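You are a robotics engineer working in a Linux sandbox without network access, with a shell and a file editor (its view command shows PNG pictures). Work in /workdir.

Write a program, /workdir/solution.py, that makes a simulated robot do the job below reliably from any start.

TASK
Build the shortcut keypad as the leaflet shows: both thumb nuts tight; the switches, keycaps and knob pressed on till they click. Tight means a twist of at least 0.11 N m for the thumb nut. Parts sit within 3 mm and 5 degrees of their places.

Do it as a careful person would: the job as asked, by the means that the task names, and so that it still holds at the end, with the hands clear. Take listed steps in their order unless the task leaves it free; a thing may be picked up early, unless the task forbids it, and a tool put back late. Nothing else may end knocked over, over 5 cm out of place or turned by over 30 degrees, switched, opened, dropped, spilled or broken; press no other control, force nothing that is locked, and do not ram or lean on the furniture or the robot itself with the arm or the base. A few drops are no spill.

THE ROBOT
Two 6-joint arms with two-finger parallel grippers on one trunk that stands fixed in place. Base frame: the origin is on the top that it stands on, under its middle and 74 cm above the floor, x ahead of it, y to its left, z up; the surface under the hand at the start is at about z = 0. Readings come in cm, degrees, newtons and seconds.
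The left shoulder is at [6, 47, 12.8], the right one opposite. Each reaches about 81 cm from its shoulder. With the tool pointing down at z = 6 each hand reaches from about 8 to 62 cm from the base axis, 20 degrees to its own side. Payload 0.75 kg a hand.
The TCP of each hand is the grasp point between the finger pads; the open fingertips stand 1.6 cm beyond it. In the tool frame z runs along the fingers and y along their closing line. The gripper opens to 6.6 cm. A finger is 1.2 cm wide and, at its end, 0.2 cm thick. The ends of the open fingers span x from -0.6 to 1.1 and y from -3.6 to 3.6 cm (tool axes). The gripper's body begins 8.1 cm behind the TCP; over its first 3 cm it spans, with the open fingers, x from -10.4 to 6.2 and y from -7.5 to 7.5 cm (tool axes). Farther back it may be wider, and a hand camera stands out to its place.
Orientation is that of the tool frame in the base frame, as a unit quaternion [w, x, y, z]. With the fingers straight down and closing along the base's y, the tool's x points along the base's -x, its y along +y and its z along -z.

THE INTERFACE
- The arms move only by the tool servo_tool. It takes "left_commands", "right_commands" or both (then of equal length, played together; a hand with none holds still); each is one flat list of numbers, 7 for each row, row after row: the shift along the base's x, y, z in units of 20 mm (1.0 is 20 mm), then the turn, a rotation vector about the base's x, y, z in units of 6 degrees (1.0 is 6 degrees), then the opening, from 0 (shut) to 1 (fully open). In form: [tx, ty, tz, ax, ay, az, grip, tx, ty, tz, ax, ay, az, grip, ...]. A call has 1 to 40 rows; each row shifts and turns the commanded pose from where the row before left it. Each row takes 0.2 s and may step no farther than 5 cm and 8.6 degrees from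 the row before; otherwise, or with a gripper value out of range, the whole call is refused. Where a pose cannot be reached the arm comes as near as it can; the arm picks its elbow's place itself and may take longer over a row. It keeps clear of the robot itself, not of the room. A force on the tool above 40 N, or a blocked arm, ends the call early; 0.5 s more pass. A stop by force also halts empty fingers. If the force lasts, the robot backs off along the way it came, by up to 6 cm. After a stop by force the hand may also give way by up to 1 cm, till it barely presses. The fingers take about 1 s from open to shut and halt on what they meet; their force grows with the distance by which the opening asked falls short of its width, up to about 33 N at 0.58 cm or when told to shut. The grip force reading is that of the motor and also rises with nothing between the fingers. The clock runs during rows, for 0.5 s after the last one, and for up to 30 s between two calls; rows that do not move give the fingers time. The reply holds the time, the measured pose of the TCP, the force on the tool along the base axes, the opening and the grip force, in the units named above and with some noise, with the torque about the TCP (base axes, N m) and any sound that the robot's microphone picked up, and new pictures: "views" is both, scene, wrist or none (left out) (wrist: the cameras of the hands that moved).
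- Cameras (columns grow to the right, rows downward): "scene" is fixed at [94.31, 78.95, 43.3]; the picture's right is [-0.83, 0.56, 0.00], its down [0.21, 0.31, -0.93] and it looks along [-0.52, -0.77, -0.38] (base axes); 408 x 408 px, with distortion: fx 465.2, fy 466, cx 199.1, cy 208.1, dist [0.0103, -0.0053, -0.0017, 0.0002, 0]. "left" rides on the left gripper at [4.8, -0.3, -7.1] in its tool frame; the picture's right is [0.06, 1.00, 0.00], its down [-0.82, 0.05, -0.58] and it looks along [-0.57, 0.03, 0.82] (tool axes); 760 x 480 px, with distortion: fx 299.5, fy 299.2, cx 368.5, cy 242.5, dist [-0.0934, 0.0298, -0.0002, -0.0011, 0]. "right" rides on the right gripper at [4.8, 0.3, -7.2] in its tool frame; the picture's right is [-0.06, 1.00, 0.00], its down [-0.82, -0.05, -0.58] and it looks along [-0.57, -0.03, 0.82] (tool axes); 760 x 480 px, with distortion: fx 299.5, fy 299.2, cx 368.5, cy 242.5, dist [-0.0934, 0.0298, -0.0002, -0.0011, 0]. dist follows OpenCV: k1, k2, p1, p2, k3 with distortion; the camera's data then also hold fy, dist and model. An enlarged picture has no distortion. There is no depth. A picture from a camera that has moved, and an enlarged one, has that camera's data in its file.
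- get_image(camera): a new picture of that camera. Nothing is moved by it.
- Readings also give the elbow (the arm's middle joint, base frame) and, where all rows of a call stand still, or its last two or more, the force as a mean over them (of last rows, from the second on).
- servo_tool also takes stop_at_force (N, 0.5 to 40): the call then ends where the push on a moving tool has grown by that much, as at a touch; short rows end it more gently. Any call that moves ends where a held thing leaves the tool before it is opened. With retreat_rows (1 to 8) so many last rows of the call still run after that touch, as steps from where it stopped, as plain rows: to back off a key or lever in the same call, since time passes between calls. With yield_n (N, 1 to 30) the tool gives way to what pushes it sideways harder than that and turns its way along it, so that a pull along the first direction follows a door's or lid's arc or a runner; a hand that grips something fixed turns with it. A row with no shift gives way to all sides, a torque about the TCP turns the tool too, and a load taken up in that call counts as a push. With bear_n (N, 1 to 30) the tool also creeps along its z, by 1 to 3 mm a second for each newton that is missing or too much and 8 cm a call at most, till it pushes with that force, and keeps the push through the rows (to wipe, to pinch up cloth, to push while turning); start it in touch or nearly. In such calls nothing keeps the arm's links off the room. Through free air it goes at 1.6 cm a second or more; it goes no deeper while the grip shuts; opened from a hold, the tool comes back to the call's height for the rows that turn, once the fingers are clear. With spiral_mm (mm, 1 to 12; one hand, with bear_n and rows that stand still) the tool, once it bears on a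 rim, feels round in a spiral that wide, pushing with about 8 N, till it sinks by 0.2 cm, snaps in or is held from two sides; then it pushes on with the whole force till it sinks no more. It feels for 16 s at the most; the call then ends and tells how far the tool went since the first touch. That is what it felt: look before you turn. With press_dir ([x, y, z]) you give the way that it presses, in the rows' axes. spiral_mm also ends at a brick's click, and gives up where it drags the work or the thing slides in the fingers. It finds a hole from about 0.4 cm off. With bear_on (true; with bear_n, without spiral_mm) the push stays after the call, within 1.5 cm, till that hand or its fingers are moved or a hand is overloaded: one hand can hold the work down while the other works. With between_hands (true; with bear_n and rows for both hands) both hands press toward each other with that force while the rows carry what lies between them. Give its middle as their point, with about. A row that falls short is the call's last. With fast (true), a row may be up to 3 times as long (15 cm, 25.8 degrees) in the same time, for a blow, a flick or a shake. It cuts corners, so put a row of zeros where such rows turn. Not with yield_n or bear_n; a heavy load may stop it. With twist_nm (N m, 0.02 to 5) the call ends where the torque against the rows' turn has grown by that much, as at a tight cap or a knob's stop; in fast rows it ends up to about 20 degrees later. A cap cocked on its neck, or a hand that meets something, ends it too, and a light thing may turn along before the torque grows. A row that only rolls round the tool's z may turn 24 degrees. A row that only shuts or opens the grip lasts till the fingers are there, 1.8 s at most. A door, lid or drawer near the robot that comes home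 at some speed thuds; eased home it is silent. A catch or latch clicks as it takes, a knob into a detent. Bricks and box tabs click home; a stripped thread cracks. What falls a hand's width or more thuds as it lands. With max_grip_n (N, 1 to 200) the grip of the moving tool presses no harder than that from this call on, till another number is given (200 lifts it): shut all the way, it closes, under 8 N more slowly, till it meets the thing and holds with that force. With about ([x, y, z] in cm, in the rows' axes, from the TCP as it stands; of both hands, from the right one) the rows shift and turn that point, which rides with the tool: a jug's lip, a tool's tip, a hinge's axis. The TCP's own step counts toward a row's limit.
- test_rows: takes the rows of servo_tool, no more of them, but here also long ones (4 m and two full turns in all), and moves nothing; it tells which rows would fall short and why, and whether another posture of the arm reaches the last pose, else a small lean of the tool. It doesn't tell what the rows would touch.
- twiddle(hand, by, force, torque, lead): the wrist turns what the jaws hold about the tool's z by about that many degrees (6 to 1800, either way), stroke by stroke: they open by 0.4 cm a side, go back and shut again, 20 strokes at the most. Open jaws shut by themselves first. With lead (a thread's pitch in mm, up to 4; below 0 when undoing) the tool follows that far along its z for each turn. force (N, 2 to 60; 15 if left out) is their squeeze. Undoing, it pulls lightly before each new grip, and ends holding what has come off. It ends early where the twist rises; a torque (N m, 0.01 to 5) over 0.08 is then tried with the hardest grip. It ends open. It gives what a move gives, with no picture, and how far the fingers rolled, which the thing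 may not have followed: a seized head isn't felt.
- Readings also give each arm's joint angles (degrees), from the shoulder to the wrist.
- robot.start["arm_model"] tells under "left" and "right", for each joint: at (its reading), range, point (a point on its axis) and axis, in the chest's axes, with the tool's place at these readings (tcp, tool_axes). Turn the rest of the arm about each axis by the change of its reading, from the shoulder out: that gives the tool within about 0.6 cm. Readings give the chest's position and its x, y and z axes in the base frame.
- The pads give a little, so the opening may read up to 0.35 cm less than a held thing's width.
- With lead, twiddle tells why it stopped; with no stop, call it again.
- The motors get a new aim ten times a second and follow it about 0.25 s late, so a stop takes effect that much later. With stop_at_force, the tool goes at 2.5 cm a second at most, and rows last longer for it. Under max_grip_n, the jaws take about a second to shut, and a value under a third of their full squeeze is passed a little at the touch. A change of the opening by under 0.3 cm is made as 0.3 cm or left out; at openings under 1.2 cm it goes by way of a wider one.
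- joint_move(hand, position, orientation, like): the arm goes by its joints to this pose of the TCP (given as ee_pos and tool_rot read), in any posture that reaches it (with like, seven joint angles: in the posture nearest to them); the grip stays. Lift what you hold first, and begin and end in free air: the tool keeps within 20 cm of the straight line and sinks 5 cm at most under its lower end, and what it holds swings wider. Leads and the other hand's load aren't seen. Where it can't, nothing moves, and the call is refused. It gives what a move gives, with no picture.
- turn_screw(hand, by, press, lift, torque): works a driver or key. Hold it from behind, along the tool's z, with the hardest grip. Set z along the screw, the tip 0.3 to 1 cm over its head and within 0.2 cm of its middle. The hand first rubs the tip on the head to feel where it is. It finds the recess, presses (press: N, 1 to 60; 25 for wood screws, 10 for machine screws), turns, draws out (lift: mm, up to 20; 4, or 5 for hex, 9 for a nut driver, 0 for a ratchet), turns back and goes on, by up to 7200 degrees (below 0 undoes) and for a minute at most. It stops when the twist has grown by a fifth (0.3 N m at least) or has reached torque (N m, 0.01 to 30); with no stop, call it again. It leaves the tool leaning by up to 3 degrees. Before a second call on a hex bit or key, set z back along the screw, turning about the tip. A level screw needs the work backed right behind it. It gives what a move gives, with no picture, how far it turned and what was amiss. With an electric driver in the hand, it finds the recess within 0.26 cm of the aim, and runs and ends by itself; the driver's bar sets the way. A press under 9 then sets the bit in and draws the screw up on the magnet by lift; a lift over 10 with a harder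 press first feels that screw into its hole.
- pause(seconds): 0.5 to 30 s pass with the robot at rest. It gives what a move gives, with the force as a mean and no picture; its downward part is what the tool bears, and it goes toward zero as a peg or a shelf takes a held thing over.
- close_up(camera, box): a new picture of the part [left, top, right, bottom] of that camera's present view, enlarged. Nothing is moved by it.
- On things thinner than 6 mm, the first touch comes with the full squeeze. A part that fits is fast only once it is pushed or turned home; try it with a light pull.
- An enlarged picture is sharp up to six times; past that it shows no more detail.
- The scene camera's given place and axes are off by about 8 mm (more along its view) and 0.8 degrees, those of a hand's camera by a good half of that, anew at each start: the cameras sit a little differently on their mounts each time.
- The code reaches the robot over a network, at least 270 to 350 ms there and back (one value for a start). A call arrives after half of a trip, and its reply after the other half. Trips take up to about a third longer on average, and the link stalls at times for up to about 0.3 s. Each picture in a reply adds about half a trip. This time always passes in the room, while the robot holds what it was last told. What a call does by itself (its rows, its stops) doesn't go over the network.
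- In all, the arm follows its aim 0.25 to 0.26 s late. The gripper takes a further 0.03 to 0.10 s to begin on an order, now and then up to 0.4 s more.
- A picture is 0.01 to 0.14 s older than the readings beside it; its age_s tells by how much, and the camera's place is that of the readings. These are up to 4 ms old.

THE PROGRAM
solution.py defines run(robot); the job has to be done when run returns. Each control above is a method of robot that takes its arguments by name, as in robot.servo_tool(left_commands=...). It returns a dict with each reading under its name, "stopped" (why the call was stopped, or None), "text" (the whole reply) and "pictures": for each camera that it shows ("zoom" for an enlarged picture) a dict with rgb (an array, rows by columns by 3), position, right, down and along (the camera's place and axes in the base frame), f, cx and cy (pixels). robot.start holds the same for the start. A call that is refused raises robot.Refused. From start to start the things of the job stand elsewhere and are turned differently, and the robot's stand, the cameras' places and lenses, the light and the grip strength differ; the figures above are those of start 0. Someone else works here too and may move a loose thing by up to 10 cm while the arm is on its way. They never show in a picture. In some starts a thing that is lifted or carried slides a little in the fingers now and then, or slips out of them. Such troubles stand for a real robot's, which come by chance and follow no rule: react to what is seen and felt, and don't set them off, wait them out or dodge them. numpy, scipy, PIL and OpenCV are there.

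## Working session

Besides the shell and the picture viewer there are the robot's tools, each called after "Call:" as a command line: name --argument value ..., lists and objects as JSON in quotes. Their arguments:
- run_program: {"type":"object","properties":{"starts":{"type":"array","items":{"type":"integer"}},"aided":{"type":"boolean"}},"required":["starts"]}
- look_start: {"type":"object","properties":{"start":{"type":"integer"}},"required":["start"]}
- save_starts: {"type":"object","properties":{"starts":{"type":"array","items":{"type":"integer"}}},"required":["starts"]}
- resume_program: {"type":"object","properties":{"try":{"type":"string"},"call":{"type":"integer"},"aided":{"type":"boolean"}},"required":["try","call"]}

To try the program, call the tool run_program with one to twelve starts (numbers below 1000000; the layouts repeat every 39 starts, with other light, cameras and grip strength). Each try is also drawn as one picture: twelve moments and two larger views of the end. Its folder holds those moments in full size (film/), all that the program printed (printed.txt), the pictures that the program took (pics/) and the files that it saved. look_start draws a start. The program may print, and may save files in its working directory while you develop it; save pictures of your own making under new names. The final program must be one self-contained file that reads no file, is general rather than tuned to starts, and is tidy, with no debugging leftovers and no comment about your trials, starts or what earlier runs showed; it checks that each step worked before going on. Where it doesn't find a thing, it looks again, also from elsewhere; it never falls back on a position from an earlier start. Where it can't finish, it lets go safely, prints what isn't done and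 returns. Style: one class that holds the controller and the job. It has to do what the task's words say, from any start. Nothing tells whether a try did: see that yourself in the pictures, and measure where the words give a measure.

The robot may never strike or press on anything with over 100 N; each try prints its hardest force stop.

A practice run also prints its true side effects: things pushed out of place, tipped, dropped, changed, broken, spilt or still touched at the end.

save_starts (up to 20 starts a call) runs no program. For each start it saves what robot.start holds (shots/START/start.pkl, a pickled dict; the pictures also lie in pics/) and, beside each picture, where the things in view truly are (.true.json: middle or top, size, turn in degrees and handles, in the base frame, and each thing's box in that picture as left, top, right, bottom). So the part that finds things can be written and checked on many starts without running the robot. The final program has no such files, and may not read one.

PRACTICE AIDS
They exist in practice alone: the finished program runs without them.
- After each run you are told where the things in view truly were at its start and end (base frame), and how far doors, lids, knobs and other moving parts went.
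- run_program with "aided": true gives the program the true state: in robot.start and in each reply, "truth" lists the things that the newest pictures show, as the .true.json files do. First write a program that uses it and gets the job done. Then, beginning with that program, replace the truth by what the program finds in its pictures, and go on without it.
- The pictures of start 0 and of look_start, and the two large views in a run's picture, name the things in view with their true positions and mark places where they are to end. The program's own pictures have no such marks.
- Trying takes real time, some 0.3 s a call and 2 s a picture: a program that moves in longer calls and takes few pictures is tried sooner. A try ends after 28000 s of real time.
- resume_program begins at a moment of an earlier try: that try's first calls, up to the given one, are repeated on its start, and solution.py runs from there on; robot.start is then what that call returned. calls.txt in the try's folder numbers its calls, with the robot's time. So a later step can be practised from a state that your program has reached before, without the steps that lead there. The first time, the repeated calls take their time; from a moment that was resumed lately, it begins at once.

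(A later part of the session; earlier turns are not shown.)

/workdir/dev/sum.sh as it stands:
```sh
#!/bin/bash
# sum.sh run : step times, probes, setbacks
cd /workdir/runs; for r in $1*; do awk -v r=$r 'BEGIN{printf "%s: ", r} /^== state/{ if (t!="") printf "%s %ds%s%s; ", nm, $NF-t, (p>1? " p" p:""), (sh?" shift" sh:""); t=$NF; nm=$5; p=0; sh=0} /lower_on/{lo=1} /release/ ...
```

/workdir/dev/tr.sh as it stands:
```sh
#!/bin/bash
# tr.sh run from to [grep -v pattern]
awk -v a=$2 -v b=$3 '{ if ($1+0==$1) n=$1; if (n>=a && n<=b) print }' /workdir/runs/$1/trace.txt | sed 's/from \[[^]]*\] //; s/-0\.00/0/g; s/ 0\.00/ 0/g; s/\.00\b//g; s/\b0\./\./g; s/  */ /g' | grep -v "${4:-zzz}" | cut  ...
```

Call:
run_program --starts '[2,3,4,5,6,7,8,13,14,16,20,27]' --aided true

```text
start 2: the program ran to its end; ended at 1542 s after 760 calls; force stops 0; side effects: none; picture: runs/031_start2/film.png
truly, at the start (base frame, cm): keypad case middle [49.1, -4.9, 1.6], turned 91.0 degrees; brass weight middle [57.1, -38.8, 0.9], turned 60.0 degrees; keypad board middle [51.9, -35.7, 2.0], turned 60.0 degrees; switch plate middle [45.7, -32.1, 1.5], turned 60.0 degrees; thumb nut middle [54.4, 12.0, 1.1], turned 88.0 degrees; thumb nut middle [54.6, 18.5, 1.1], turned 88.0 degrees; key switch middle [48.4, 11.6, 1.2], turned 88.0 degrees; key switch middle [48.5, 16.6, 1.2], turned 88.0 degrees; key switch middle [48.7, 21.6, 1.2], turned 88.0 degrees; key switch middle [48.8, 26.6, 1.2], turned 88.0 degrees; red keycap middle [42.9, 21.8, 1.0], turned 88.0 degrees; yellow keycap middle [42.6, 11.8, 1.0], turned 88.0 degrees; green keycap middle [43.0, 26.8, 1.0], turned 88.0 degrees; blue keycap middle [42.7, 16.8, 1.0], turned 88.0 degrees; volume knob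 middle [54.8, 25.5, 1.3], turned 88.0 degrees; leaflet middle [20.2, -9.6, 13.3], turned 95.0 degrees
truly, at the end (base frame, cm): keypad case middle [33.0, 8.4, 1.6], turned 93.0 degrees; switch plate middle [33.0, 8.4, 2.0], turned 92.0 degrees; thumb nut middle [32.9, -0.2, 3.0], turned 78.0 degrees; thumb nut middle [32.1, 17.0, 3.0], turned 99.0 degrees; key switch middle [32.9, 10.2, 2.5], turned 93.0 degrees; red keycap middle [33.2, 3.0, 3.5], turned 93.0 degrees; yellow keycap middle [33.1, 5.4, 3.5], turned 92.0 degrees; green keycap middle [33.0, 7.8, 3.5], turned 92.0 degrees; blue keycap middle [32.9, 10.2, 3.5], turned 92.0 degrees; volume knob middle [32.8, 13.5, 3.3], turned 93.0 degrees; yellow t-shirt middle [32.9, 40.2, 3.1], its own corners (two of the hem, then the upper outer ends) [[29.5, 43.0, 0.2], [35.3, 41.9, 0.1], [41.5, 43.4, 0.1], [28.1, 36.5, 0.1]], the middle of its top edge [38.5, 38.6, 2.2], 20% lying open; keypad board tray middle [51.2, -35.4, 0.7], turned 60.0 degrees; keypad switch tray middle [49.4, 19.1, 0.6], turned 88.0 degrees; folded yellow t-shirt middle [49.2, 64.7, 3.5], turned 91.0 degrees; leaflet middle [20.1, -9.6, 13.3], turned 95.0 degrees
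Setback with the thumb nut: the thumb nut does not go onto its seat.
Setback with the thumb nut: the case is not where it was expected.
The keypad is built.
mounted 14 cpu 74

start 3: the program ran to its end; ended at 1582 s after 801 calls; force stops 0; side effects: none; picture: runs/031_start3/film.png
truly, at the start (base frame, cm): keypad case middle [49.8, -8.9, 1.6], turned 85.0 degrees; brass weight middle [57.4, -34.8, 0.9], turned 95.0 degrees; keypad board middle [51.4, -35.3, 2.0], turned 95.0 degrees; switch plate middle [44.2, -35.8, 1.5], turned 95.0 degrees; thumb nut middle [59.5, 12.3, 1.1], turned 95.0 degrees; thumb nut middle [59.0, 18.8, 1.1], turned 95.0 degrees; key switch middle [53.6, 11.3, 1.2], turned 95.0 degrees; key switch middle [53.2, 16.3, 1.2], turned 95.0 degrees; key switch middle [52.7, 21.2, 1.2], turned 95.0 degrees; key switch middle [52.3, 26.2, 1.2], turned 95.0 degrees; red keycap middle [46.9, 20.7, 1.0], turned 95.0 degrees; yellow keycap middle [47.8, 10.8, 1.0], turned 95.0 degrees; green keycap middle [46.5, 25.7, 1.0], turned 95.0 degrees; blue keycap middle [47.4, 15.8, 1.0], turned 95.0 degrees; volume knob middle [58.4, 25.8, 1.3], turned 95.0 degrees; leaflet middle [20.0, -5.0, 13.3], turned 79.0 degrees
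truly, at the end (base frame, cm): keypad case middle [38.4, 4.3, 1.6], turned 82.0 degrees; switch plate middle [38.3, 4.3, 2.0], turned 82.0 degrees; thumb nut middle [36.7, -4.2, 3.0], turned 91.0 degrees; thumb nut middle [39.0, 12.9, 3.0], turned 69.0 degrees; key switch middle [37.9, 1.3, 2.5], turned 82.0 degrees; red keycap middle [37.6, -1.1, 3.5], turned 82.0 degrees; yellow keycap middle [37.9, 1.3, 3.5], turned 82.0 degrees; green keycap middle [38.2, 3.7, 3.5], turned 82.0 degrees; blue keycap middle [38.5, 6.0, 3.5], turned 82.0 degrees; volume knob middle [39.0, 9.3, 3.3], turned 83.0 degrees; yellow t-shirt middle [32.9, 40.2, 3.1], its own corners (two of the hem, then the upper outer ends) [[29.5, 43.0, 0.2], [35.3, 41.9, 0.1], [41.5, 43.4, 0.1], [28.1, 36.5, 0.1]], the middle of its top edge [38.5, 38.6, 2.2], 20% lying open; keypad board tray middle [50.6, -35.3, 0.7], turned 95.0 degrees; keypad switch tray middle [53.7, 18.8, 0.6], turned 95.0 degrees; folded yellow t-shirt middle [49.2, 64.7, 3.5], turned 91.0 degrees; folded yellow t-shirt middle [48.2, 64.3, 1.4], turned 89.0 degrees; shirt tray middle [49.5, 64.2, 0.6], turned 90.0 degrees
The keypad is built.
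mounted 14 cpu 84

start 4: the program ran to its end; ended at 1623 s after 780 calls; force stops 0; side effects: none; picture: runs/031_start4/film.png
truly, at the start (base frame, cm): keypad case middle [48.7, -5.9, 1.6], turned 76.0 degrees; brass weight middle [58.6, -33.0, 0.9], turned 107.0 degrees; keypad board middle [52.8, -34.7, 2.0], turned 107.0 degrees; switch plate middle [46.0, -36.8, 1.5], turned 107.0 degrees; thumb nut middle [56.7, 12.0, 1.1], turned 92.0 degrees; thumb nut middle [56.5, 18.5, 1.1], turned 92.0 degrees; key switch middle [50.7, 11.3, 1.2], turned 92.0 degrees; key switch middle [50.6, 16.3, 1.2], turned 92.0 degrees; key switch middle [50.4, 21.3, 1.2], turned 92.0 degrees; key switch middle [50.3, 26.3, 1.2], turned 92.0 degrees; red keycap middle [44.6, 21.1, 1.0], turned 92.0 degrees; yellow keycap middle [44.9, 11.1, 1.0], turned 92.0 degrees; green keycap middle [44.5, 26.1, 1.0], turned 92.0 degrees; blue keycap middle [44.8, 16.1, 1.0], turned 92.0 degrees; volume knob middle [56.3, 25.5, 1.3], turned 92.0 degrees; leaflet middle [22.0, -5.5, 13.3], turned 82.0 degrees
truly, at the end (base frame, cm): keypad case middle [28.2, 26.7, 1.6], turned -3.0 degrees; keypad board middle [28.2, 26.8, 2.3], turned -3.0 degrees; switch plate middle [28.3, 26.7, 2.0], turned -3.0 degrees; thumb nut middle [19.6, 27.8, 3.0], turned 6.0 degrees; thumb nut middle [36.8, 26.7, 3.0], turned -15.0 degrees; key switch middle [30.0, 26.6, 2.5], turned -4.0 degrees; red keycap middle [22.9, 27.0, 3.5], turned -3.0 degrees; yellow keycap middle [25.2, 31.9, 0.9], turned 145.0 degrees; green keycap middle [44.1, 18.5, 2.9], turned 13.0 degrees; blue keycap middle [34.6, 17.1, 3.1], turned 17.0 degrees; volume knob middle [47.5, 11.4, 1.6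], turned -48.0 degrees; yellow t-shirt middle [33.0, 40.1, 2.8], its own corners (two of the hem, then the upper outer ends) [[29.5, 43.0, 0.2], [35.3, 41.9, 0.1], [41.5, 43.4, 0.1], [28.1, 36.6, 0.1]], the middle of its top edge [38.2, 37.6, 2.6], 21% lying open; keypad board tray middle [52.1, -35.0, 0.7], turned 107.0 degrees; keypad switch tray middle [35.5, 17.4, 2.8], turned 15.0 degrees; folded yellow t-shirt middle [49.2, 64.7, 3.5], turned 91.0 degrees; folded yellow t-shirt middle [48.2, 64.3, 1.4], turned 89.0 degrees
Setback with the thumb nut: the case is not where it was expected.
Setback with the yellow keycap: the left hand was stopped (stopped in row 15 (left hand): the held thing left the tool; the commanded pose is now the measured one).
Setback with the yellow keycap: the fingers missed the yellow keycap.
Setback with the yellow keycap: the yellow keycap slipped out of the fingers.
Setback with the yellow keycap: the yellow keycap is not where it was expected.
Setback with the yellow keycap: no loose yellow keycap is to be seen.
Setback with the yellow keycap: no loose yellow keycap is to be seen.
Setback with the yellow keycap: no loose yellow keycap is to be seen.
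Setback with the yellow keycap: no loose yellow keycap is to be seen.
Stopped, as the yellow keycap could not be mounted. Not mounted: yellow keycap, green keycap, blue keycap, knob.
mounted 10 cpu 92

start 5: the program ran to its end; ended at 1080 s after 600 calls; force stops 0; side effects: none; picture: runs/031_start5/film.png
truly, at the start (base frame, cm): keypad case middle [50.3, 5.2, 1.6], turned 91.0 degrees; brass weight middle [59.3, -24.3, 0.9], turned 80.0 degrees; keypad board middle [53.4, -23.2, 2.0], turned 80.0 degrees; switch plate middle [46.3, -21.9, 1.5], turned 80.0 degrees; thumb nut middle [55.1, 22.3, 1.1], turned 88.0 degrees; thumb nut middle [55.4, 28.8, 1.1], turned 88.0 degrees; key switch middle [49.1, 22.0, 1.2], turned 88.0 degrees; key switch middle [49.3, 27.0, 1.2], turned 88.0 degrees; key switch middle [49.5, 32.0, 1.2], turned 88.0 degrees; key switch middle [49.6, 37.0, 1.2], turned 88.0 degrees; red keycap middle [43.7, 32.2, 1.0], turned 88.0 degrees; yellow keycap middle [43.3, 22.2, 1.0], turned 88.0 degrees; green keycap middle [43.8, 37.2, 1.0], turned 88.0 degrees; blue keycap middle [43.5, 27.2, 1.0], turned 88.0 degrees; volume knob middle [55.6, 35.8, 1.3], turned 88.0 degrees; leaflet middle [20.6, 2.0, 13.3], turned 87.0 degrees
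truly, at the end (base frame, cm): keypad case middle [37.6, 5.9, 1.6], turned 89.0 degrees; keypad board middle [37.6, 5.8, 2.3], turned 89.0 degrees; switch plate middle [37.6, 5.8, 2.0], turned 89.0 degrees; thumb nut middle [55.1, 22.3, 1.1], turned 88.0 degrees; thumb nut middle [37.2, 14.5, 3.0], turned -168.0 degrees; key switch middle [49.1, 22.0, 1.2], turned 88.0 degrees; key switch middle [49.3, 27.0, 1.2], turned 88.0 degrees; key switch middle [49.5, 32.0, 1.2], turned 88.0 degrees; key switch middle [49.6, 37.0, 1.2], turned 88.0 degrees; red keycap middle [43.7, 32.2, 1.0], turned 88.0 degrees; yellow keycap middle [43.3, 22.2, 1.0], turned 88.0 degrees; green keycap middle [43.8, 37.2, 1.0], turned 88.0 degrees; blue keycap middle [43.5, 27.2, 1.0], turned 88.0 degrees; volume knob middle [55.6, 35.8, 1.3], turned 88.0 degrees; keypad switch tray middle [50.2, 29.5, 0.6], turned 88.0 degrees; yellow t-shirt middle [32.9, 50.2, 3.1], its own corners (two of the hem, then the upper outer ends) [[29.5, 53.0, 0.2], [35.3, 51.9, 0.1], [41.5, 53.4, 0.1], [28.1, 46.5, 0.1]], the middle of its top edge [38.5, 48.6, 2.2], 20% lying open
Setback with the switch plate: the switch plate is not in its place.
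Setback with the switch plate: the switch plate is not in its place.
Setback with the thumb nut: the thumb nut has not caught on its stud.
Setback with the thumb nut: the thumb nut has not caught on its stud.
Setback with the thumb nut: the thumb nut does not get tight.
Setback with the thumb nut: the thumb nut does not get tight.
Setback with the thumb nut: the thumb nut does not get tight.
Setback with the thumb nut: the thumb nut does not get tight.
Setback with the thumb nut: the thumb nut does not get tight.
Setback with the thumb nut: the thumb nut does not get tight.
Stopped, as the thumb nut could not be mounted. Not mounted: thumb nut, thumb nut, key switch, key switch, key switch, key switch, red keycap, yellow keycap, green keycap, blue keycap, knob.
mounted 3 cpu 60

start 6: the program ran to its end; ended at 1500 s after 762 calls; force stops 0; side effects: none; picture: runs/031_start6/film.png
truly, at the start (base frame, cm): keypad case middle [51.2, -8.7, 1.6], turned 116.0 degrees; brass weight middle [58.9, -35.8, 0.9], turned 89.0 degrees; keypad board middle [52.9, -35.7, 2.0], turned 89.0 degrees; switch plate middle [45.7, -35.6, 1.5], turned 89.0 degrees; thumb nut middle [57.0, 12.3, 1.1], turned 92.0 degrees; thumb nut middle [56.7, 18.8, 1.1], turned 92.0 degrees; key switch middle [51.0, 11.6, 1.2], turned 92.0 degrees; key switch middle [50.8, 16.5, 1.2], turned 92.0 degrees; key switch middle [50.5, 21.5, 1.2], turned 92.0 degrees; key switch middle [50.3, 26.5, 1.2], turned 92.0 degrees; red keycap middle [44.7, 21.3, 1.0], turned 92.0 degrees; yellow keycap middle [45.2, 11.3, 1.0], turned 92.0 degrees; green keycap middle [44.5, 26.3, 1.0], turned 92.0 degrees; blue keycap middle [45.0, 16.3, 1.0], turned 92.0 degrees; volume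 knob middle [56.4, 25.8, 1.3], turned 92.0 degrees; leaflet middle [21.3, -9.0, 13.3], turned 87.0 degrees
truly, at the end (base frame, cm): keypad case middle [37.1, 3.6, 1.6], turned 95.0 degrees; switch plate middle [37.1, 3.7, 2.0], turned 95.0 degrees; thumb nut middle [37.3, -5.0, 3.0], turned 82.0 degrees; thumb nut middle [35.9, 12.2, 3.0], turned 77.0 degrees; key switch middle [37.0, 5.5, 2.5], turned 95.0 degrees; key switch middle [37.4, 0.7, 2.5], turned 95.0 degrees; key switch middle [37.6, -1.7, 2.5], turned 95.0 degrees; key switch middle [37.2, 3.1, 2.5], turned 94.0 degrees; red keycap middle [37.6, -1.7, 3.5], turned 94.0 degrees; yellow keycap middle [37.4, 0.7, 3.5], turned 95.0 degrees; green keycap middle [37.2, 3.1, 3.5], turned 94.0 degrees; blue keycap middle [37.0, 5.5, 3.5], turned 95.0 degrees; volume knob middle [36.7, 8.7, 3.3], turned 96.0 degrees; keypad board tray middle [52.1, -35.7, 0.7], turned 89.0 degrees; keypad switch tray middle [51.5, 19.1, 0.6], turned 92.0 degrees; leaflet middle [21.3, -9.0, 13.3], turned 87.0 degrees
Setback with the thumb nut: the thumb nut is not where it was expected.
Setback with the thumb nut: the thumb nut is not down on the plate.
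Setback with the key switch: the key switch is not where it was expected.
The keypad is built.
mounted 14 cpu 68

start 7: the program ran to its end; ended at 882 s after 498 calls; force stops 0; side effects: none; picture: runs/031_start7/film.png
truly, at the start (base frame, cm): keypad case middle [44.6, -6.8, 1.6], turned 106.0 degrees; brass weight middle [53.7, -33.9, 0.9], turned 94.0 degrees; keypad board middle [47.7, -34.3, 2.0], turned 94.0 degrees; switch plate middle [40.6, -34.8, 1.5], turned 94.0 degrees; thumb nut middle [54.1, 13.8, 1.1], turned 102.0 degrees; thumb nut middle [52.8, 20.1, 1.1], turned 102.0 degrees; key switch middle [48.4, 12.0, 1.2], turned 102.0 degrees; key switch middle [47.3, 16.9, 1.2], turned 102.0 degrees; key switch middle [46.3, 21.8, 1.2], turned 102.0 degrees; key switch middle [45.2, 26.7, 1.2], turned 102.0 degrees; red keycap middle [40.6, 20.6, 1.0], turned 102.0 degrees; yellow keycap middle [42.7, 10.8, 1.0], turned 102.0 degrees; green keycap middle [39.5, 25.4, 1.0], turned 102.0 degrees; blue keycap middle [41.7, 15.7, 1.0], turned 102.0 degrees; volume knob middle [51.3, 27.0, 1.3], turned 102.0 degrees; leaflet middle [18.0, -8.6, 13.3], turned 91.0 degrees
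truly, at the end (base frame, cm): keypad case middle [32.7, 3.5, 1.6], turned 93.0 degrees; keypad board middle [32.6, 3.4, 2.3], turned 92.0 degrees; switch plate middle [32.7, 3.5, 2.0], turned 93.0 degrees; thumb nut middle [53.7, 13.7, 1.1], turned 102.0 degrees; thumb nut middle [31.7, 12.1, 3.0], turned 100.0 degrees; key switch middle [48.0, 11.9, 1.2], turned 102.0 degrees; key switch middle [46.9, 16.8, 1.2], turned 102.0 degrees; key switch middle [45.8, 21.7, 1.2], turned 102.0 degrees; key switch middle [44.8, 26.6, 1.2], turned 102.0 degrees; red keycap middle [40.2, 20.5, 1.0], turned 102.0 degrees; yellow keycap middle [42.3, 10.7, 1.0], turned 102.0 degrees; green keycap middle [39.1, 25.3, 1.0], turned 102.0 degrees; blue keycap middle [41.2, 15.6, 1.0], turned 102.0 degrees; volume knob middle [50.8, 26.9, 1.3], turned 102.0 degrees; keypad board tray middle [46.9, -34.3, 0.7], turned 94.0 degrees; yellow t-shirt middle [27.9, 40.2, 3.1], its own corners (two of the hem, then the upper outer ends) [[24.5, 43.0, 0.2], [30.3, 41.9, 0.1], [36.5, 43.4, 0.1], [23.1, 36.5, 0.1]], the middle of its top edge [33.5, 38.6, 2.2], 20% lying open
Setback with the thumb nut: the thumb nut has not caught on its stud.
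Setback with the thumb nut: the thumb nut has not caught on its stud.
Setback with the thumb nut: the thumb nut does not get tight.
Setback with the thumb nut: the thumb nut does not get tight.
Setback with the thumb nut: the thumb nut does not get tight.
Setback with the thumb nut: the thumb nut does not get tight.
Setback with the thumb nut: the thumb nut does not get tight.
Setback with the thumb nut: the thumb nut does not get tight.
Stopped, as the thumb nut could not be mounted. Not mounted: thumb nut, thumb nut, key switch, key switch, key switch, key switch, red keycap, yellow keycap, green keycap, blue keycap, knob.
mounted 3 cpu 50

start 8: the program ran to its end; ended at 1617 s after 828 calls; force stops 0; side effects: none; picture: runs/031_start8/film.png
truly, at the start (base frame, cm): keypad case middle [46.3, -6.3, 1.6], turned 95.0 degrees; brass weight middle [54.2, -38.0, 0.9], turned 73.0 degrees; keypad board middle [48.4, -36.3, 2.0], turned 73.0 degrees; switch plate middle [41.6, -34.2, 1.5], turned 73.0 degrees; thumb nut middle [53.6, 11.7, 1.1], turned 82.0 degrees; thumb nut middle [54.5, 18.2, 1.1], turned 82.0 degrees; key switch middle [47.6, 12.0, 1.2], turned 82.0 degrees; key switch middle [48.3, 17.0, 1.2], turned 82.0 degrees; key switch middle [49.0, 22.0, 1.2], turned 82.0 degrees; key switch middle [49.6, 26.9, 1.2], turned 82.0 degrees; red keycap middle [43.2, 22.7, 1.0], turned 82.0 degrees; yellow keycap middle [41.9, 12.8, 1.0], turned 82.0 degrees; green keycap middle [43.9, 27.7, 1.0], turned 82.0 degrees; blue keycap middle [42.5, 17.8, 1.0], turned 82.0 degrees; volume knob middle [55.5, 25.1, 1.3], turned 82.0 degrees; leaflet middle [17.3, -7.0, 13.3], turned 90.0 degrees
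truly, at the end (base frame, cm): keypad case middle [32.6, 1.7, 1.6], turned 91.0 degrees; switch plate middle [32.6, 1.6, 2.0], turned 91.0 degrees; thumb nut middle [32.3, -7.0, 3.0], turned 55.0 degrees; thumb nut middle [31.9, 10.2, 3.0], turned 80.0 degrees; key switch middle [32.6, 3.4, 2.5], turned 91.0 degrees; red keycap middle [32.7, -3.8, 3.5], turned 91.0 degrees; yellow keycap middle [32.7, -1.4, 3.6], turned 91.0 degrees; green keycap middle [32.6, 1.0, 3.5], turned 90.0 degrees; blue keycap middle [32.6, 3.4, 3.5], turned 92.0 degrees; volume knob middle [32.5, 6.8, 3.3], turned 91.0 degrees; keypad board tray middle [47.7, -36.0, 0.7], turned 73.0 degrees; yellow t-shirt middle [27.9, 40.2, 3.1], its own corners (two of the hem, then the upper outer ends) [[24.5, 43.0, 0.2], [30.3, 41.9, 0.1], [36.5, 43.4, 0.1], [23.1, 36.5, 0.1]], the middle of its top edge [33.5, 38.6, 2.2], 20% lying open; keypad switch tray middle [49.4, 19.4, 0.6], turned 82.0 degrees; folded yellow t-shirt middle [44.2, 64.7, 3.5], turned 91.0 degrees; folded yellow t-shirt middle [43.2, 64.3, 1.4], turned 89.0 degrees; shirt tray middle [44.5, 64.2, 0.6], turned 90.0 degrees
Setback with the key switch: the key switch is not where it was expected.
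The yellow keycap is pressed home firmly, but no click was heard.
The keypad is built.
mounted 14 cpu 71

start 13: the program ran to its end; ended at 1450 s after 737 calls; force stops 0; side effects: none; picture: runs/031_start13/film.png
truly, at the start (base frame, cm): keypad case middle [50.0, -7.3, 1.6], turned 68.0 degrees; brass weight middle [60.1, -37.2, 0.9], turned 74.0 degrees; keypad board middle [54.3, -35.5, 2.0], turned 74.0 degrees; switch plate middle [47.4, -33.5, 1.5], turned 74.0 degrees; thumb nut middle [56.5, 11.1, 1.1], turned 86.0 degrees; thumb nut middle [57.0, 17.6, 1.1], turned 86.0 degrees; key switch middle [50.5, 11.0, 1.2], turned 86.0 degrees; key switch middle [50.9, 16.0, 1.2], turned 86.0 degrees; key switch middle [51.3, 21.0, 1.2], turned 86.0 degrees; key switch middle [51.6, 26.0, 1.2], turned 86.0 degrees; red keycap middle [45.5, 21.4, 1.0], turned 86.0 degrees; yellow keycap middle [44.7, 11.4, 1.0], turned 86.0 degrees; green keycap middle [45.8, 26.4, 1.0], turned 86.0 degrees; blue keycap middle [45.1, 16.4, 1.0], turned 86.0 degrees; volume knob middle [57.5, 24.5, 1.3], turned 86.0 degrees; leaflet middle [21.4, -5.1, 13.3], turned 75.0 degrees
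truly, at the end (base frame, cm): keypad case middle [29.1, 24.5, 1.6], turned 2.0 degrees; switch plate middle [29.0, 24.5, 2.0], turned 2.0 degrees; thumb nut middle [37.7, 25.3, 3.0], turned -11.0 degrees; key switch middle [30.8, 24.6, 2.5], turned 2.0 degrees; key switch middle [26.0, 24.4, 2.5], turned 2.0 degrees; red keycap middle [23.6, 24.4, 3.5], turned 2.0 degrees; yellow keycap middle [26.0, 24.4, 3.5], turned 2.0 degrees; green keycap middle [28.4, 24.5, 3.5], turned 2.0 degrees; blue keycap middle [30.8, 24.6, 3.5], turned 2.0 degrees; volume knob middle [34.1, 24.7, 3.3], turned 1.0 degrees; yellow t-shirt middle [32.9, 40.1, 3.0], its own corners (two of the hem, then the upper outer ends) [[29.5, 43.0, 0.2], [35.3, 41.9, 0.1], [41.5, 43.4, 0.1], [28.1, 36.5, 0.1]], the middle of its top edge [38.1, 38.2, 2.2], 20% lying open; keypad board tray middle [53.2, -35.2, 0.7], turned 74.0 degrees; keypad switch tray middle [51.9, 18.4, 0.6], turned 86.0 degrees; folded yellow t-shirt middle [48.2, 64.3, 1.4], turned 89.0 degrees; leaflet middle [21.5, -5.7, 13.3], turned 74.0 degrees
The keypad is built.
mounted 14 cpu 78

start 14: the program ran to its end; ended at 1421 s after 711 calls; force stops 0; side effects: none; picture: runs/031_start14/film.png
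truly, at the start (base frame, cm): keypad case middle [52.4, -2.3, 1.6], turned 86.0 degrees; brass weight middle [57.4, -31.7, 0.9], turned 79.0 degrees; keypad board middle [51.5, -30.6, 2.0], turned 79.0 degrees; switch plate middle [44.4, -29.2, 1.5], turned 79.0 degrees; thumb nut middle [55.6, 16.4, 1.1], turned 86.0 degrees; thumb nut middle [56.1, 22.9, 1.1], turned 86.0 degrees; key switch middle [49.6, 16.3, 1.2], turned 86.0 degrees; key switch middle [50.0, 21.3, 1.2], turned 86.0 degrees; key switch middle [50.3, 26.3, 1.2], turned 86.0 degrees; key switch middle [50.7, 31.3, 1.2], turned 86.0 degrees; red keycap middle [44.5, 26.7, 1.0], turned 86.0 degrees; yellow keycap middle [43.8, 16.8, 1.0], turned 86.0 degrees; green keycap middle [44.9, 31.7, 1.0], turned 86.0 degrees; blue keycap middle [44.2, 21.8, 1.0], turned 86.0 degrees; volume knob middle [56.6, 29.9, 1.3], turned 86.0 degrees; leaflet middle [21.2, 0.3, 13.3], turned 80.0 degrees
truly, at the end (base frame, cm): keypad case middle [29.0, 30.2, 1.6], turned -3.0 degrees; switch plate middle [29.0, 30.2, 2.0], turned -3.0 degrees; thumb nut middle [20.5, 31.1, 3.0], turned -4.0 degrees; thumb nut middle [37.6, 30.3, 3.0], turned -13.0 degrees; key switch middle [30.8, 30.2, 2.5], turned -3.0 degrees; red keycap middle [23.6, 30.5, 3.5], turned -3.0 degrees; yellow keycap middle [26.0, 30.4, 3.5], turned -3.0 degrees; green keycap middle [28.4, 30.3, 3.5], turned -3.0 degrees; volume knob middle [34.1, 30.0, 3.3], turned -3.0 degrees; yellow t-shirt middle [33.0, 45.1, 2.9], its own corners (two of the hem, then the upper outer ends) [[29.5, 48.0, 0.2], [35.3, 46.9, 0.1], [41.5, 48.4, 0.1], [28.1, 41.6, 0.1]], the middle of its top edge [38.1, 42.7, 2.4], 20% lying open; keypad board tray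 middle [50.7, -30.4, 0.7], turned 79.0 degrees; keypad switch tray middle [50.9, 23.8, 0.6], turned 86.0 degrees; leaflet middle [20.9, 0.2, 13.3], turned 81.0 degrees
Setback with the thumb nut: the case is not where it was expected.
Setback with the key switch: the key switch is not where it was expected.
The keypad is built.
mounted 14 cpu 71

start 16: the program ran to its end; ended at 909 s after 435 calls; force stops 0; side effects: none; picture: runs/031_start16/film.png
truly, at the start (base frame, cm): keypad case middle [49.5, -8.0, 1.6], turned 102.0 degrees; brass weight middle [58.7, -34.7, 0.9], turned 100.0 degrees; keypad board middle [52.7, -35.7, 2.0], turned 100.0 degrees; switch plate middle [45.7, -36.9, 1.5], turned 100.0 degrees; thumb nut middle [56.7, 12.0, 1.1], turned 90.0 degrees; thumb nut middle [56.7, 18.5, 1.1], turned 90.0 degrees; key switch middle [50.7, 11.5, 1.2], turned 90.0 degrees; key switch middle [50.7, 16.5, 1.2], turned 90.0 degrees; key switch middle [50.7, 21.5, 1.2], turned 90.0 degrees; key switch middle [50.7, 26.5, 1.2], turned 90.0 degrees; red keycap middle [44.9, 21.5, 1.0], turned 90.0 degrees; yellow keycap middle [44.9, 11.5, 1.0], turned 90.0 degrees; green keycap middle [44.9, 26.5, 1.0], turned 90.0 degrees; blue keycap middle [44.9, 16.5, 1.0], turned 90.0 degrees; volume knob middle [56.7, 25.5, 1.3], turned 90.0 degrees; leaflet middle [23.5, -9.7, 13.3], turned 77.0 degrees
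truly, at the end (base frame, cm): keypad case middle [39.9, -3.9, 1.6], turned 77.0 degrees; keypad board middle [39.9, -4.0, 2.3], turned 76.0 degrees; switch plate middle [39.9, -4.0, 2.0], turned 76.0 degrees; thumb nut middle [37.5, -12.2, 3.0], turned 63.0 degrees; thumb nut middle [41.4, 4.5, 3.0], turned 86.0 degrees; key switch middle [50.7, 11.5, 1.2], turned 90.0 degrees; key switch middle [50.7, 16.5, 1.2], turned 90.0 degrees; key switch middle [50.7, 21.5, 1.2], turned 90.0 degrees; key switch middle [50.7, 26.5, 1.2], turned 90.0 degrees; red keycap middle [44.9, 21.5, 1.0], turned 90.0 degrees; yellow keycap middle [44.9, 11.5, 1.0], turned 90.0 degrees; green keycap middle [44.9, 26.5, 1.0], turned 90.0 degrees; blue keycap middle [44.9, 16.5, 1.0], turned 90.0 degrees; volume knob middle [56.7, 25.5, 1.3], turned 90.0 degrees; yellow t-shirt middle [32.9, 40.2, 3.1], its own corners (two of the hem, then the upper outer ends) [[29.5, 43.0, 0.2], [35.3, 41.9, 0.1], [41.5, 43.4, 0.1], [28.1, 36.5, 0.1]], the middle of its top edge [38.5, 38.6, 2.2], 20% lying open; keypad board tray middle [52.0, -35.9, 0.7], turned 100.0 degrees
Setback with the switch plate: the right hand was stopped (stopped in row 6 (right hand): the held thing left the tool; the commanded pose is now the measured one).
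Setback with the key switch: there is no room to work on the case.
Setback with the key switch: there is no room to work on the case.
Setback with the key switch: there is no room to work on the case.
Setback with the key switch: there is no room to work on the case.
Setback with the key switch: there is no room to work on the case.
Setback with the key switch: there is no room to work on the case.
Setback with the key switch: there is no room to work on the case.
Setback with the key switch: there is no room to work on the case.
Stopped, as the key switch could not be mounted. Not mounted: key switch, key switch, key switch, key switch, red keycap, yellow keycap, green keycap, blue keycap, knob.
mounted 5 cpu 72

start 20: the program ran to its end; ended at 1408 s after 705 calls; force stops 0; side effects: none; picture: runs/031_start20/film.png
truly, at the start (base frame, cm): keypad case middle [50.8, -6.7, 1.6], turned 90.0 degrees; brass weight middle [60.2, -31.6, 0.9], turned 100.0 degrees; keypad board middle [54.2, -32.7, 2.0], turned 100.0 degrees; switch plate middle [47.2, -33.9, 1.5], turned 100.0 degrees; thumb nut middle [55.8, 11.0, 1.1], turned 83.0 degrees; thumb nut middle [56.6, 17.5, 1.1], turned 83.0 degrees; key switch middle [49.8, 11.3, 1.2], turned 83.0 degrees; key switch middle [50.4, 16.3, 1.2], turned 83.0 degrees; key switch middle [51.1, 21.2, 1.2], turned 83.0 degrees; key switch middle [51.7, 26.2, 1.2], turned 83.0 degrees; red keycap middle [45.3, 22.0, 1.0], turned 83.0 degrees; yellow keycap middle [44.0, 12.1, 1.0], turned 83.0 degrees; green keycap middle [46.0, 26.9, 1.0], turned 83.0 degrees; blue keycap middle [44.7, 17.0, 1.0], turned 83.0 degrees; volume knob middle [57.5, 24.4, 1.3], turned 83.0 degrees; leaflet middle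 [22.5, -7.8, 13.3], turned 87.0 degrees
truly, at the end (base frame, cm): keypad case middle [28.9, 23.6, 1.6], turned -2.0 degrees; switch plate middle [28.9, 23.6, 2.0], turned -3.0 degrees; thumb nut middle [20.3, 24.5, 3.0], turned -18.0 degrees; thumb nut middle [37.5, 23.7, 3.0], turned -22.0 degrees; key switch middle [30.7, 23.6, 2.5], turned -3.0 degrees; key switch middle [25.9, 23.8, 2.5], turned -3.0 degrees; key switch middle [28.3, 23.7, 2.5], turned -3.0 degrees; red keycap middle [23.5, 23.9, 3.5], turned -3.0 degrees; yellow keycap middle [25.9, 23.8, 3.5], turned -3.0 degrees; green keycap middle [28.3, 23.7, 3.5], turned -2.0 degrees; blue keycap middle [30.7, 23.6, 3.5], turned -3.0 degrees; volume knob middle [34.0, 23.4, 3.3], turned -3.0 degrees; yellow t-shirt middle [32.9, 40.2, 3.1], its own corners (two of the hem, then the upper outer ends) [[29.5, 43.0, 0.2], [35.3, 41.9, 0.1], [41.5, 43.4, 0.1], [28.1, 36.5, 0.1]], the middle of its top edge [38.4, 38.6, 2.2], 20% lying open; keypad board tray middle [53.5, -32.8, 0.7], turned 100.0 degrees; keypad switch tray middle [51.5, 18.6, 0.6], turned 83.0 degrees; leaflet middle [22.5, -7.8, 13.3], turned 87.0 degrees
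Setback with the thumb nut: the thumb nut is not down on the plate.
The keypad is built.
mounted 14 cpu 65

start 27: the program ran to its end; ended at 1505 s after 776 calls; force stops 0; side effects: none; picture: runs/031_start27/film.png
truly, at the start (base frame, cm): keypad case middle [51.1, 2.9, 1.6], turned 93.0 degrees; brass weight middle [57.4, -23.5, 0.9], turned 82.0 degrees; keypad board middle [51.4, -22.6, 2.0], turned 82.0 degrees; switch plate middle [44.3, -21.6, 1.5], turned 82.0 degrees; thumb nut middle [57.3, 22.6, 1.1], turned 91.0 degrees; thumb nut middle [57.2, 29.1, 1.1], turned 91.0 degrees; key switch middle [51.3, 22.0, 1.2], turned 91.0 degrees; key switch middle [51.2, 27.0, 1.2], turned 91.0 degrees; key switch middle [51.1, 32.0, 1.2], turned 91.0 degrees; key switch middle [51.0, 37.0, 1.2], turned 91.0 degrees; red keycap middle [45.3, 31.9, 1.0], turned 91.0 degrees; yellow keycap middle [45.5, 21.9, 1.0], turned 91.0 degrees; green keycap middle [45.2, 36.9, 1.0], turned 91.0 degrees; blue keycap middle [45.4, 26.9, 1.0], turned 91.0 degrees; volume knob middle [57.0, 36.1, 1.3], turned 91.0 degrees; leaflet middle [19.0, 0.9, 13.3], turned 99.0 degrees
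truly, at the end (base frame, cm): keypad case middle [35.0, 3.8, 1.6], turned 83.0 degrees; switch plate middle [35.1, 3.8, 2.0], turned 83.0 degrees; thumb nut middle [33.5, -4.7, 3.0], turned 69.0 degrees; thumb nut middle [35.5, 12.4, 3.0], turned 83.0 degrees; key switch middle [35.3, 5.6, 2.5], turned 83.0 degrees; red keycap middle [34.4, -1.6, 3.5], turned 83.0 degrees; yellow keycap middle [34.7, 0.8, 3.5], turned 83.0 degrees; green keycap middle [35.0, 3.2, 3.5], turned 83.0 degrees; blue keycap middle [35.3, 5.6, 3.5], turned 83.0 degrees; volume knob middle [35.6, 8.8, 3.3], turned 86.0 degrees; keypad switch tray middle [52.0, 29.5, 0.6], turned 91.0 degrees; yellow t-shirt middle [32.9, 50.2, 3.1], its own corners (two of the hem, then the upper outer ends) [[29.5, 53.0, 0.2], [35.3, 51.9, 0.1], [41.5, 53.4, 0.1], [28.1, 46.5, 0.1]], the middle of its top edge [38.5, 48.6, 2.2], 20% lying open; keypad board tray middle [50.7, -22.5, 0.7], turned 82.0 degrees; leaflet middle [18.9, 0.9, 13.3], turned 99.0 degrees
Setback with the knob: the knob does not go onto its seat.
The keypad is built.
mounted 14 cpu 84
```

```bash
cd /workdir; dev/sum.sh 031
```

```text
031_start13: weight 57s; board 53s; plate 59s; nut 269s shift1; nut 410s; switch 113s shift1; switch 46s; switch 64s; switch 61s; red 46s; yellow 51s; green 58s; blue 55s; knob 56s; 
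031_start14: weight 92s shift1; board 70s; plate 56s; nut 221s; [S@248] nut 340s; switch 112s shift1; switch 52s; [S@497] switch 82s; switch 50s; red 52s; yellow 56s; green 58s p2; blue 52s; knob 75s; 
031_start16: weight 76s shift1; board 52s; [S@84] plate 98s; nut 262s shift1; nut 304s shift1; [S@425] [S@426] [S@427] [S@428] [S@429] [S@430] [S@431] [S@432] switch 65s shift1; 
031_start2: weight 78s shift1; board 65s; plate 60s; [S@145] nut 340s p7; [S@282] nut 347s p2 shift2; switch 66s; switch 56s; switch 53s; switch 60s; red 72s; yellow 68s; green 73s p3; blue 71s; knob 80s p3; 
031_start20: weight 90s shift1; board 53s; plate 60s; [S@256] nut 295s p3; nut 308s shift1; switch 118s shift1; switch 50s; switch 48s; switch 52s; red 45s; yellow 52s; green 50s; blue 73s p2; knob 60s; 
031_start27: weight 98s shift1; board 60s p2; plate 85s p4; nut 237s p2; nut 359s; switch 52s; switch 66s; switch 55s; switch 57s; red 50s; yellow 69s; green 67s; blue 61s; [S@744] knob 140s p6; 
031_start3: weight 54s; board 69s; plate 61s; nut 281s shift1; nut 446s p2 shift1; switch 94s shift1; switch 45s; switch 52s; switch 67s p3; red 70s; yellow 66s; green 90s; blue 78s; knob 53s; 
031_start4: weight 59s; board 53s; plate 85s p4; nut 263s shift1; [S@260] nut 491s p3; switch 110s shift1; switch 62s; switch 68s p2; switch 69s; red 48s; [S@693] [S@711] [S@729] [S@739] [S@748] [S@757] [S@767] [S@777] yellow 261s; 
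031_start5: weight 88s shift1; board 54s; [S@117] [S@188] plate 302s p15; [S@259] [S@281] [S@581] [S@585] [S@588] [S@591] [S@594] [S@597] nut 592s p3; 
031_start6: weight 96s shift1; board 59s; plate 57s; [S@117] [S@238] nut 254s; nut 305s shift1; [S@426] switch 101s shift1; switch 60s p2; switch 68s; switch 56s; red 75s; yellow 82s p3; green 50s; blue 70s; knob 113s p2; 
031_start7: weight 59s; board 58s; plate 55s; [S@133] [S@154] [S@479] [S@483] [S@486] [S@489] [S@492] [S@495] nut 661s p3 shift1; 
031_start8: weight 78s; board 56s; plate 57s; nut 322s p3 shift1; nut 281s p3; [S@445] switch 100s p2 shift1; switch 76s p2; switch 73s p2; switch 96s p3; red 75s; yellow 112s; green 77s; blue 76s; knob 87s; 
```

```bash
cd /workdir; W=170 dev/tr.sh 031_start7 122 175 "level\|fit tray\|spot_part\|choose\|stroke_for" | cut -c1-160 | grep -v "fit nut.*share \.[0-5]"
```

```text
 122 280.7 > mv l [52.80 20.96 6.85 0 0 102.58] err [-.12 .09 -.91 .54 1.05 .03] F [-3.0, 3.3, -3.2] sp 4.0 load z 3.99
 123 280.7 . held nut True share 1 n 18 moved [.09 0 .06 -.01 .12 0] at [52.68 20.91 4.05 .61 1.16 102.45] true [52.7, 20.3, 4.7] 103.0 1 d [-.02 .61]
 124 285.9 > mv l [32.45 10.86 7.89 -.09 -.10 90.87] err [.15 -.10 .37 -.31 -.27 .15] F [4.1, -4.3, -.4] sp 6.1 load z 6.37
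 125 285.9 . held nut True share 1 n 18 moved [.01 0 .01 -.01 .02 0] at [32.61 10.59 6.38 -.32 -.28 90.86] true [32.4, 9.8, 7.0] 91.0 0 d [.21 .79]
 125 285.9 . fit case+plate [33.38 3.12 .27 -.03 -.36 92.15] share 1 n 100 true [32.9, 2.6, 1.6] 91.0 0 d [.48 .52]
 126 289.1 > mv l [32.51 11.86 6.18 -.07 -.09 92.32] err [0 -.08 .17 -.20 0 -.32] F [3.8, -4.5, .2] sp 5.1 load z 4.47
 127 289.1 . held nut True share 1 n 18 moved [0 0 .01 0 .01 0] at [32.51 11.61 4.48 -.21 -.01 91.84] true [32.3, 10.8, 5.4] 92.0 0 d [.21 .81]
 127 289.1 . fit case+plate [33.32 3.18 -.01 -.02 -.04 92.14] share 1 n 80 true [32.9, 2.6, 1.6] 91.0 0 d [.42 .58]
 127 289.1 lower_on left [8.60 .50 0 0 0 0]
 129 293.8 > st l [32.49 11.92 5.48 -.06 -.09 92.30] True (-1.3 .9 -.9 .2) (.3 -.0 .9 .2) F [2.6, -1.2, -.2] sp 4.6
 130 296.0 > mv l [32.49 11.92 4.48 -.06 -.09 92.30] err [0 -.19 .39 -.36 -.13 -.14] F [2.7, -1.3, 15.2] sp 3.9 load z 2.99
 130 296.0 release left 4
 132 299.9 > mv l [32.42 11.79 8.45 -.17 -.30 92.01] err [.11 -.15 .18 0 -.16 -.16] F [3.8, -5.4, 1.3] sp 6.5
 133 299.9 . fit case+plate [33.33 3.12 .01 -.07 0 92.10] share .97 n 90 true [32.9, 2.6, 1.6] 91.0 0 d [.43 .52]
 133 299.9 . fit nut [32.73 10.90 2.51 .69 .53 92.10] share .85 n 22 true [32.5, 10.3, 3.4] 72.0 53 d [.23 .60]
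 133 299.9 is_seated left nut [8.60 .50 0 0 0 0] 2.93 -> False
Setback with the thumb nut: the thumb nut has not caught on its stud.
 133 299.9 recover
 134 302.5 > mv l [32.53 11.64 10 -.10 -.47 91.85] err [.01 .08 -.06 .25 .24 .01] F [1.6, -2.0, -.7] sp 7.0
 134 302.5 bring_case 1
 134 302.5 screw_on (8.60,.50)
 134 302.5 start_nut (8.60,.50) None
 134 302.5 find_part left nut
 134 302.5 pick left nut [32.73 10.90 2.51 0 0 92.10] [.33 0 1.90 0 0 0]
 135 304.5 > mv l [32.72 11.23 9.41 0 0 92.10] err [-.08 -.08 -.05 -.12 .19 .07] F [-1.3, 1.2, -2.9] sp 6.9
 136 304.5 . fit case+plate [33.34 3.11 -.01 -.17 -.02 92.08] share 1 n 116 true [32.9, 2.6, 1.6] 91.0 0 d [.44 .51]
 136 304.5 . fit nut [32.79 10.84 2.51 .02 0 92.10] share 1 n 26 true [32.5, 10.3, 3.4] 72.0 53 d [.29 .54]
 137 307.4 > mv l [32.78 11.17 6.41 0 0 92.10] err [-.02 -.11 .08 -.11 -.11 .07] F [.3, 1.7, -1.2] sp 5.6
 138 307.4 . fit case+plate [33.28 3.15 .01 -.16 -.08 92.24] share 1 n 114 true [32.9, 2.6, 1.6] 91.0 0 d [.38 .55]
 138 307.4 . fit nut [32.71 10.89 2.54 .01 -.01 92.10] share .93 n 26 true [32.5, 10.3, 3.4] 72.0 53 d [.21 .59]
 139 310.2 > st l [32.70 11.22 4.41 0 0 92.10] True (-.4 .8 -.2 .1) F [-1.7, 1.4, -2.8] sp 4.1
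 140 311.9 clasp nut 2.3 F [3.5, -3.6, .9]
 141 314.4 > mv l [32.70 11.22 8.91 0 0 92.10] err [-.12 -.01 .03 -.02 .05 -.10] F [.0, -.6, -.8] sp 6.9 load z 7.05
 142 314.4 . held nut True share .78 n 14 moved [.12 0 .10 .01 .17 0] at [32.59 10.93 7.15 -.50 0 91.93] true [32.4, 10.1, 8.6] 30.0 81 d [.19 .83]
 143 317.1 > mv l [32.51 11.97 7.79 .47 .05 92.17] err [.03 -.17 0 -.15 -.17 0] F [.2, .1, -.6] sp 6.1 load z 6
 144 317.1 . held nut True share .67 n 12 moved [.04 0 .02 .02 .06 0] at [32.56 11.56 6.02 -.22 -.15 92.10] true [32.4, 10.7, 7.4] 30.0 81 d [.16 .86]
 144 317.1 . fit case+plate [33.33 3.20 .02 .03 -.03 92.19] share 1 n 84 true [32.9, 2.6, 1.6] 91.0 0 d [.43 .60]
 145 319.8 > mv l [32.49 12 6.07 .53 .04 92.26] err [.02 .14 -.06 .17 -.05 -.24] F [-3.5, 4.1, -2.3] sp 4.9 load z 4.24
 146 319.8 . held nut True share .83 n 15 moved [.01 0 .01 .02 .03 0] at [32.53 11.92 4.25 .14 -.04 91.95] true [32.3, 11.0, 5.7] 29.0 81 d [.23 .92]
 146 319.8 . fit case+plate [33.31 3.20 -.01 .03 -.05 92.16] share 1 n 82 true [32.9, 2.6, 1.6] 91.0 0 d [.41 .60]
 146 319.8 lower_on left [8.60 .50 0 0 0 0]
 150 328.6 > st l [32.46 11.99 5.36 .56 .02 92.23] True (-1.2 .7 -1.3 -.2) (.8 .2 .6 .3) (.4 -1.0 -.5 .0) (-.4 .2 -.7 -.0) F [-1.9, 1.8, -1.3] sp 4.4
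 151 330.7 > mv l [32.46 11.99 4.36 .56 .02 92.23] err [-.10 .09 .30 -.15 -.22 -.06] F [2.6, -2.0, 9.8] sp 3.8 load z 2.90
 151 330.7 release left 4
 153 334.6 > mv l [32.31 12.15 8.41 .66 .04 92.18] err [.07 -.02 -.09 .33 0 -.15] F [3.6, -3.4, -.1] sp 6.3
 154 334.6 . fit case+plate [33.32 3.18 .01 -.03 -.03 92.05] share .96 n 90 true [32.9, 2.6, 1.6] 91.0 0 d [.42 .58]
 154 334.6 is_seated left nut [8.60 .50 0 0 0 0] 2.93 -> False
Setback with the thumb nut: the thumb nut has not caught on its stud.
 154 334.6 recover
 155 337.4 > mv l [32.38 12.13 10 1.02 .06 92.03] err [-.01 .04 .12 .08 -.08 0] F [-1.9, 2.9, -2.5] sp 6.9
 155 337.4 bring_case 1
 155 337.4 screw_on (8.60,.50)
 155 337.4 start_nut (8.60,.50) None
 155 337.4 find_part left nut
 156 340.9 > mv l [32.51 9.62 16.39 -20 0 90] err [.05 -.01 .12 .05 -.24 -.15] F [-.2, -1.5, -.6] sp 9.0
 157 340.9 . fit nut [32.51 9.77 2.25 .03 .02 102.58] share .92 n 24 true [32.4, 9.4, 3.0] -65.0 180 d [.11 .37]
 157 340.9 pick left nut [32.51 9.76 2.30 0 0 102.58] [.33 0 1.90 0 0 0]
 158 344.2 > mv l [32.44 10.08 9.20 0 0 102.58] err [-.18 .02 .05 .08 .10 -.16] F [-1.4, 1.2, -1.5] sp 3.0
 159 344.2 . fit case+plate [33.30 3.19 .01 -.11 -.03 91.98] share .94 n 128 true [32.9, 2.6, 1.6] 91.0 0 d [.40 .59]
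 159 344.2 . fit nut [32.68 10 2.24 .03 0 102.58] share .96 n 25 true [32.4, 9.4, 3.0] -65.0 180 d [.28 .60]
 160 347.4 > mv l [32.61 10.32 6.20 0 0 102.58] err [-.14 .16 -.19 .21 .13 -.15] F [-2.4, 3.1, -2.9] sp 3.1
 161 347.4 . fit case+plate [33.29 3.19 -.03 -.14 -.08 92.23] share .93 n 126 true [32.9, 2.6, 1.6] 91.0 0 d [.39 .59]
 161 347.4 . fit nut [32.63 10 2.19 .03 0 102.58] share 1 n 28 true [32.4, 9.4, 3.0] -65.0 180 d [.23 .60]
 162 350.3 > st l [32.56 10.33 4.20 0 0 102.58] True (.2 .5 -1.0 -.1) F [-3.3, 4.5, -2.9] sp 3.1
 163 351.9 clasp nut 2.3 F [-.5, .4, -.9]
 164 354.4 > mv l [32.56 10.33 8.70 0 0 102.58] err [.05 -.11 .04 -.27 -.17 -.10] F [4.1, -6.4, 1.1] sp 3.1 load z 6.91
 165 354.4 . held nut True share .95 n 18 moved [.02 0 -.08 0 -.12 0] at [32.69 9.86 6.84 -.12 -.08 102.58] true [32.5, 9.3, 7.6] -64.0 180 d [.19 .56]
 166 357.4 > mv l [32.49 12.13 7.91 -.17 -.07 91.95] err [.05 -.12 .03 -.28 -.15 .19] F [2.0, -2.7, -.8] sp 6.2 load z 6.04
 167 357.4 . held nut True share .95 n 19 moved [0 0 -.04 0 -.07 0] at [32.56 11.64 5.99 -.21 -.15 92.24] true [32.4, 11.1, 6.8] -74.0 179 d [.16 .54]
 167 357.4 . fit case+plate [33.31 3.21 0 .05 -.03 92.19] share 1 n 85 true [32.9, 2.6, 1.6] 91.0 0 d [.41 .61]
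 168 360.2 > mv l [32.46 12.14 6.25 -.24 -.07 92.10] err [.08 -.02 .09 -.01 -.03 .05] F [-1.4, 1.6, -.3] sp 5.0 load z 4.39
 169 360.2 . held nut True share .95 n 19 moved [.02 0 -.04 0 -.05 0] at [32.56 11.78 4.35 .04 -.03 92.25] true [32.4, 11.2, 5.2] -75.0 180 d [.16 .58]
 169 360.2 . fit case+plate [33.31 3.22 .01 .06 -.02 92.26] share 1 n 83 true [32.9, 2.6, 1.6] 91.0 0 d [.41 .62]
 169 360.2 lower_on left [8.60 .50 0 0 0 0]
 171 365.0 > st l [32.46 12.14 5.58 -.29 -.07 92.16] True (-.5 .7 -.7 .3) (-.2 .2 .1 -.0) F [-2.2, 4.0, -3.3] sp 4.6
 172 367.3 > mv l [32.46 12.14 4.58 -.29 -.07 92.16] err [.07 -.21 .35 -.34 -.17 -.18] F [2.1, -2.4, 13.7] sp 3.9 load z 2.96
 172 367.3 release left 4
 174 371.1 > mv l [32.44 12.03 8.49 -.39 0 91.99] err [-.02 .01 .10 -.24 .08 -.09] F [.6, .4, -.5] sp 6.5
 175 371.1 . fit case+plate [33.31 3.19 .03 -.01 -.02 92.17] share 1 n 92 true [32.9, 2.6, 1.6] 91.0 0 d [.41 .59]
 175 371.1 is_seated left nut [8.60 .50 0 0 0 0] 2.93 -> True
```

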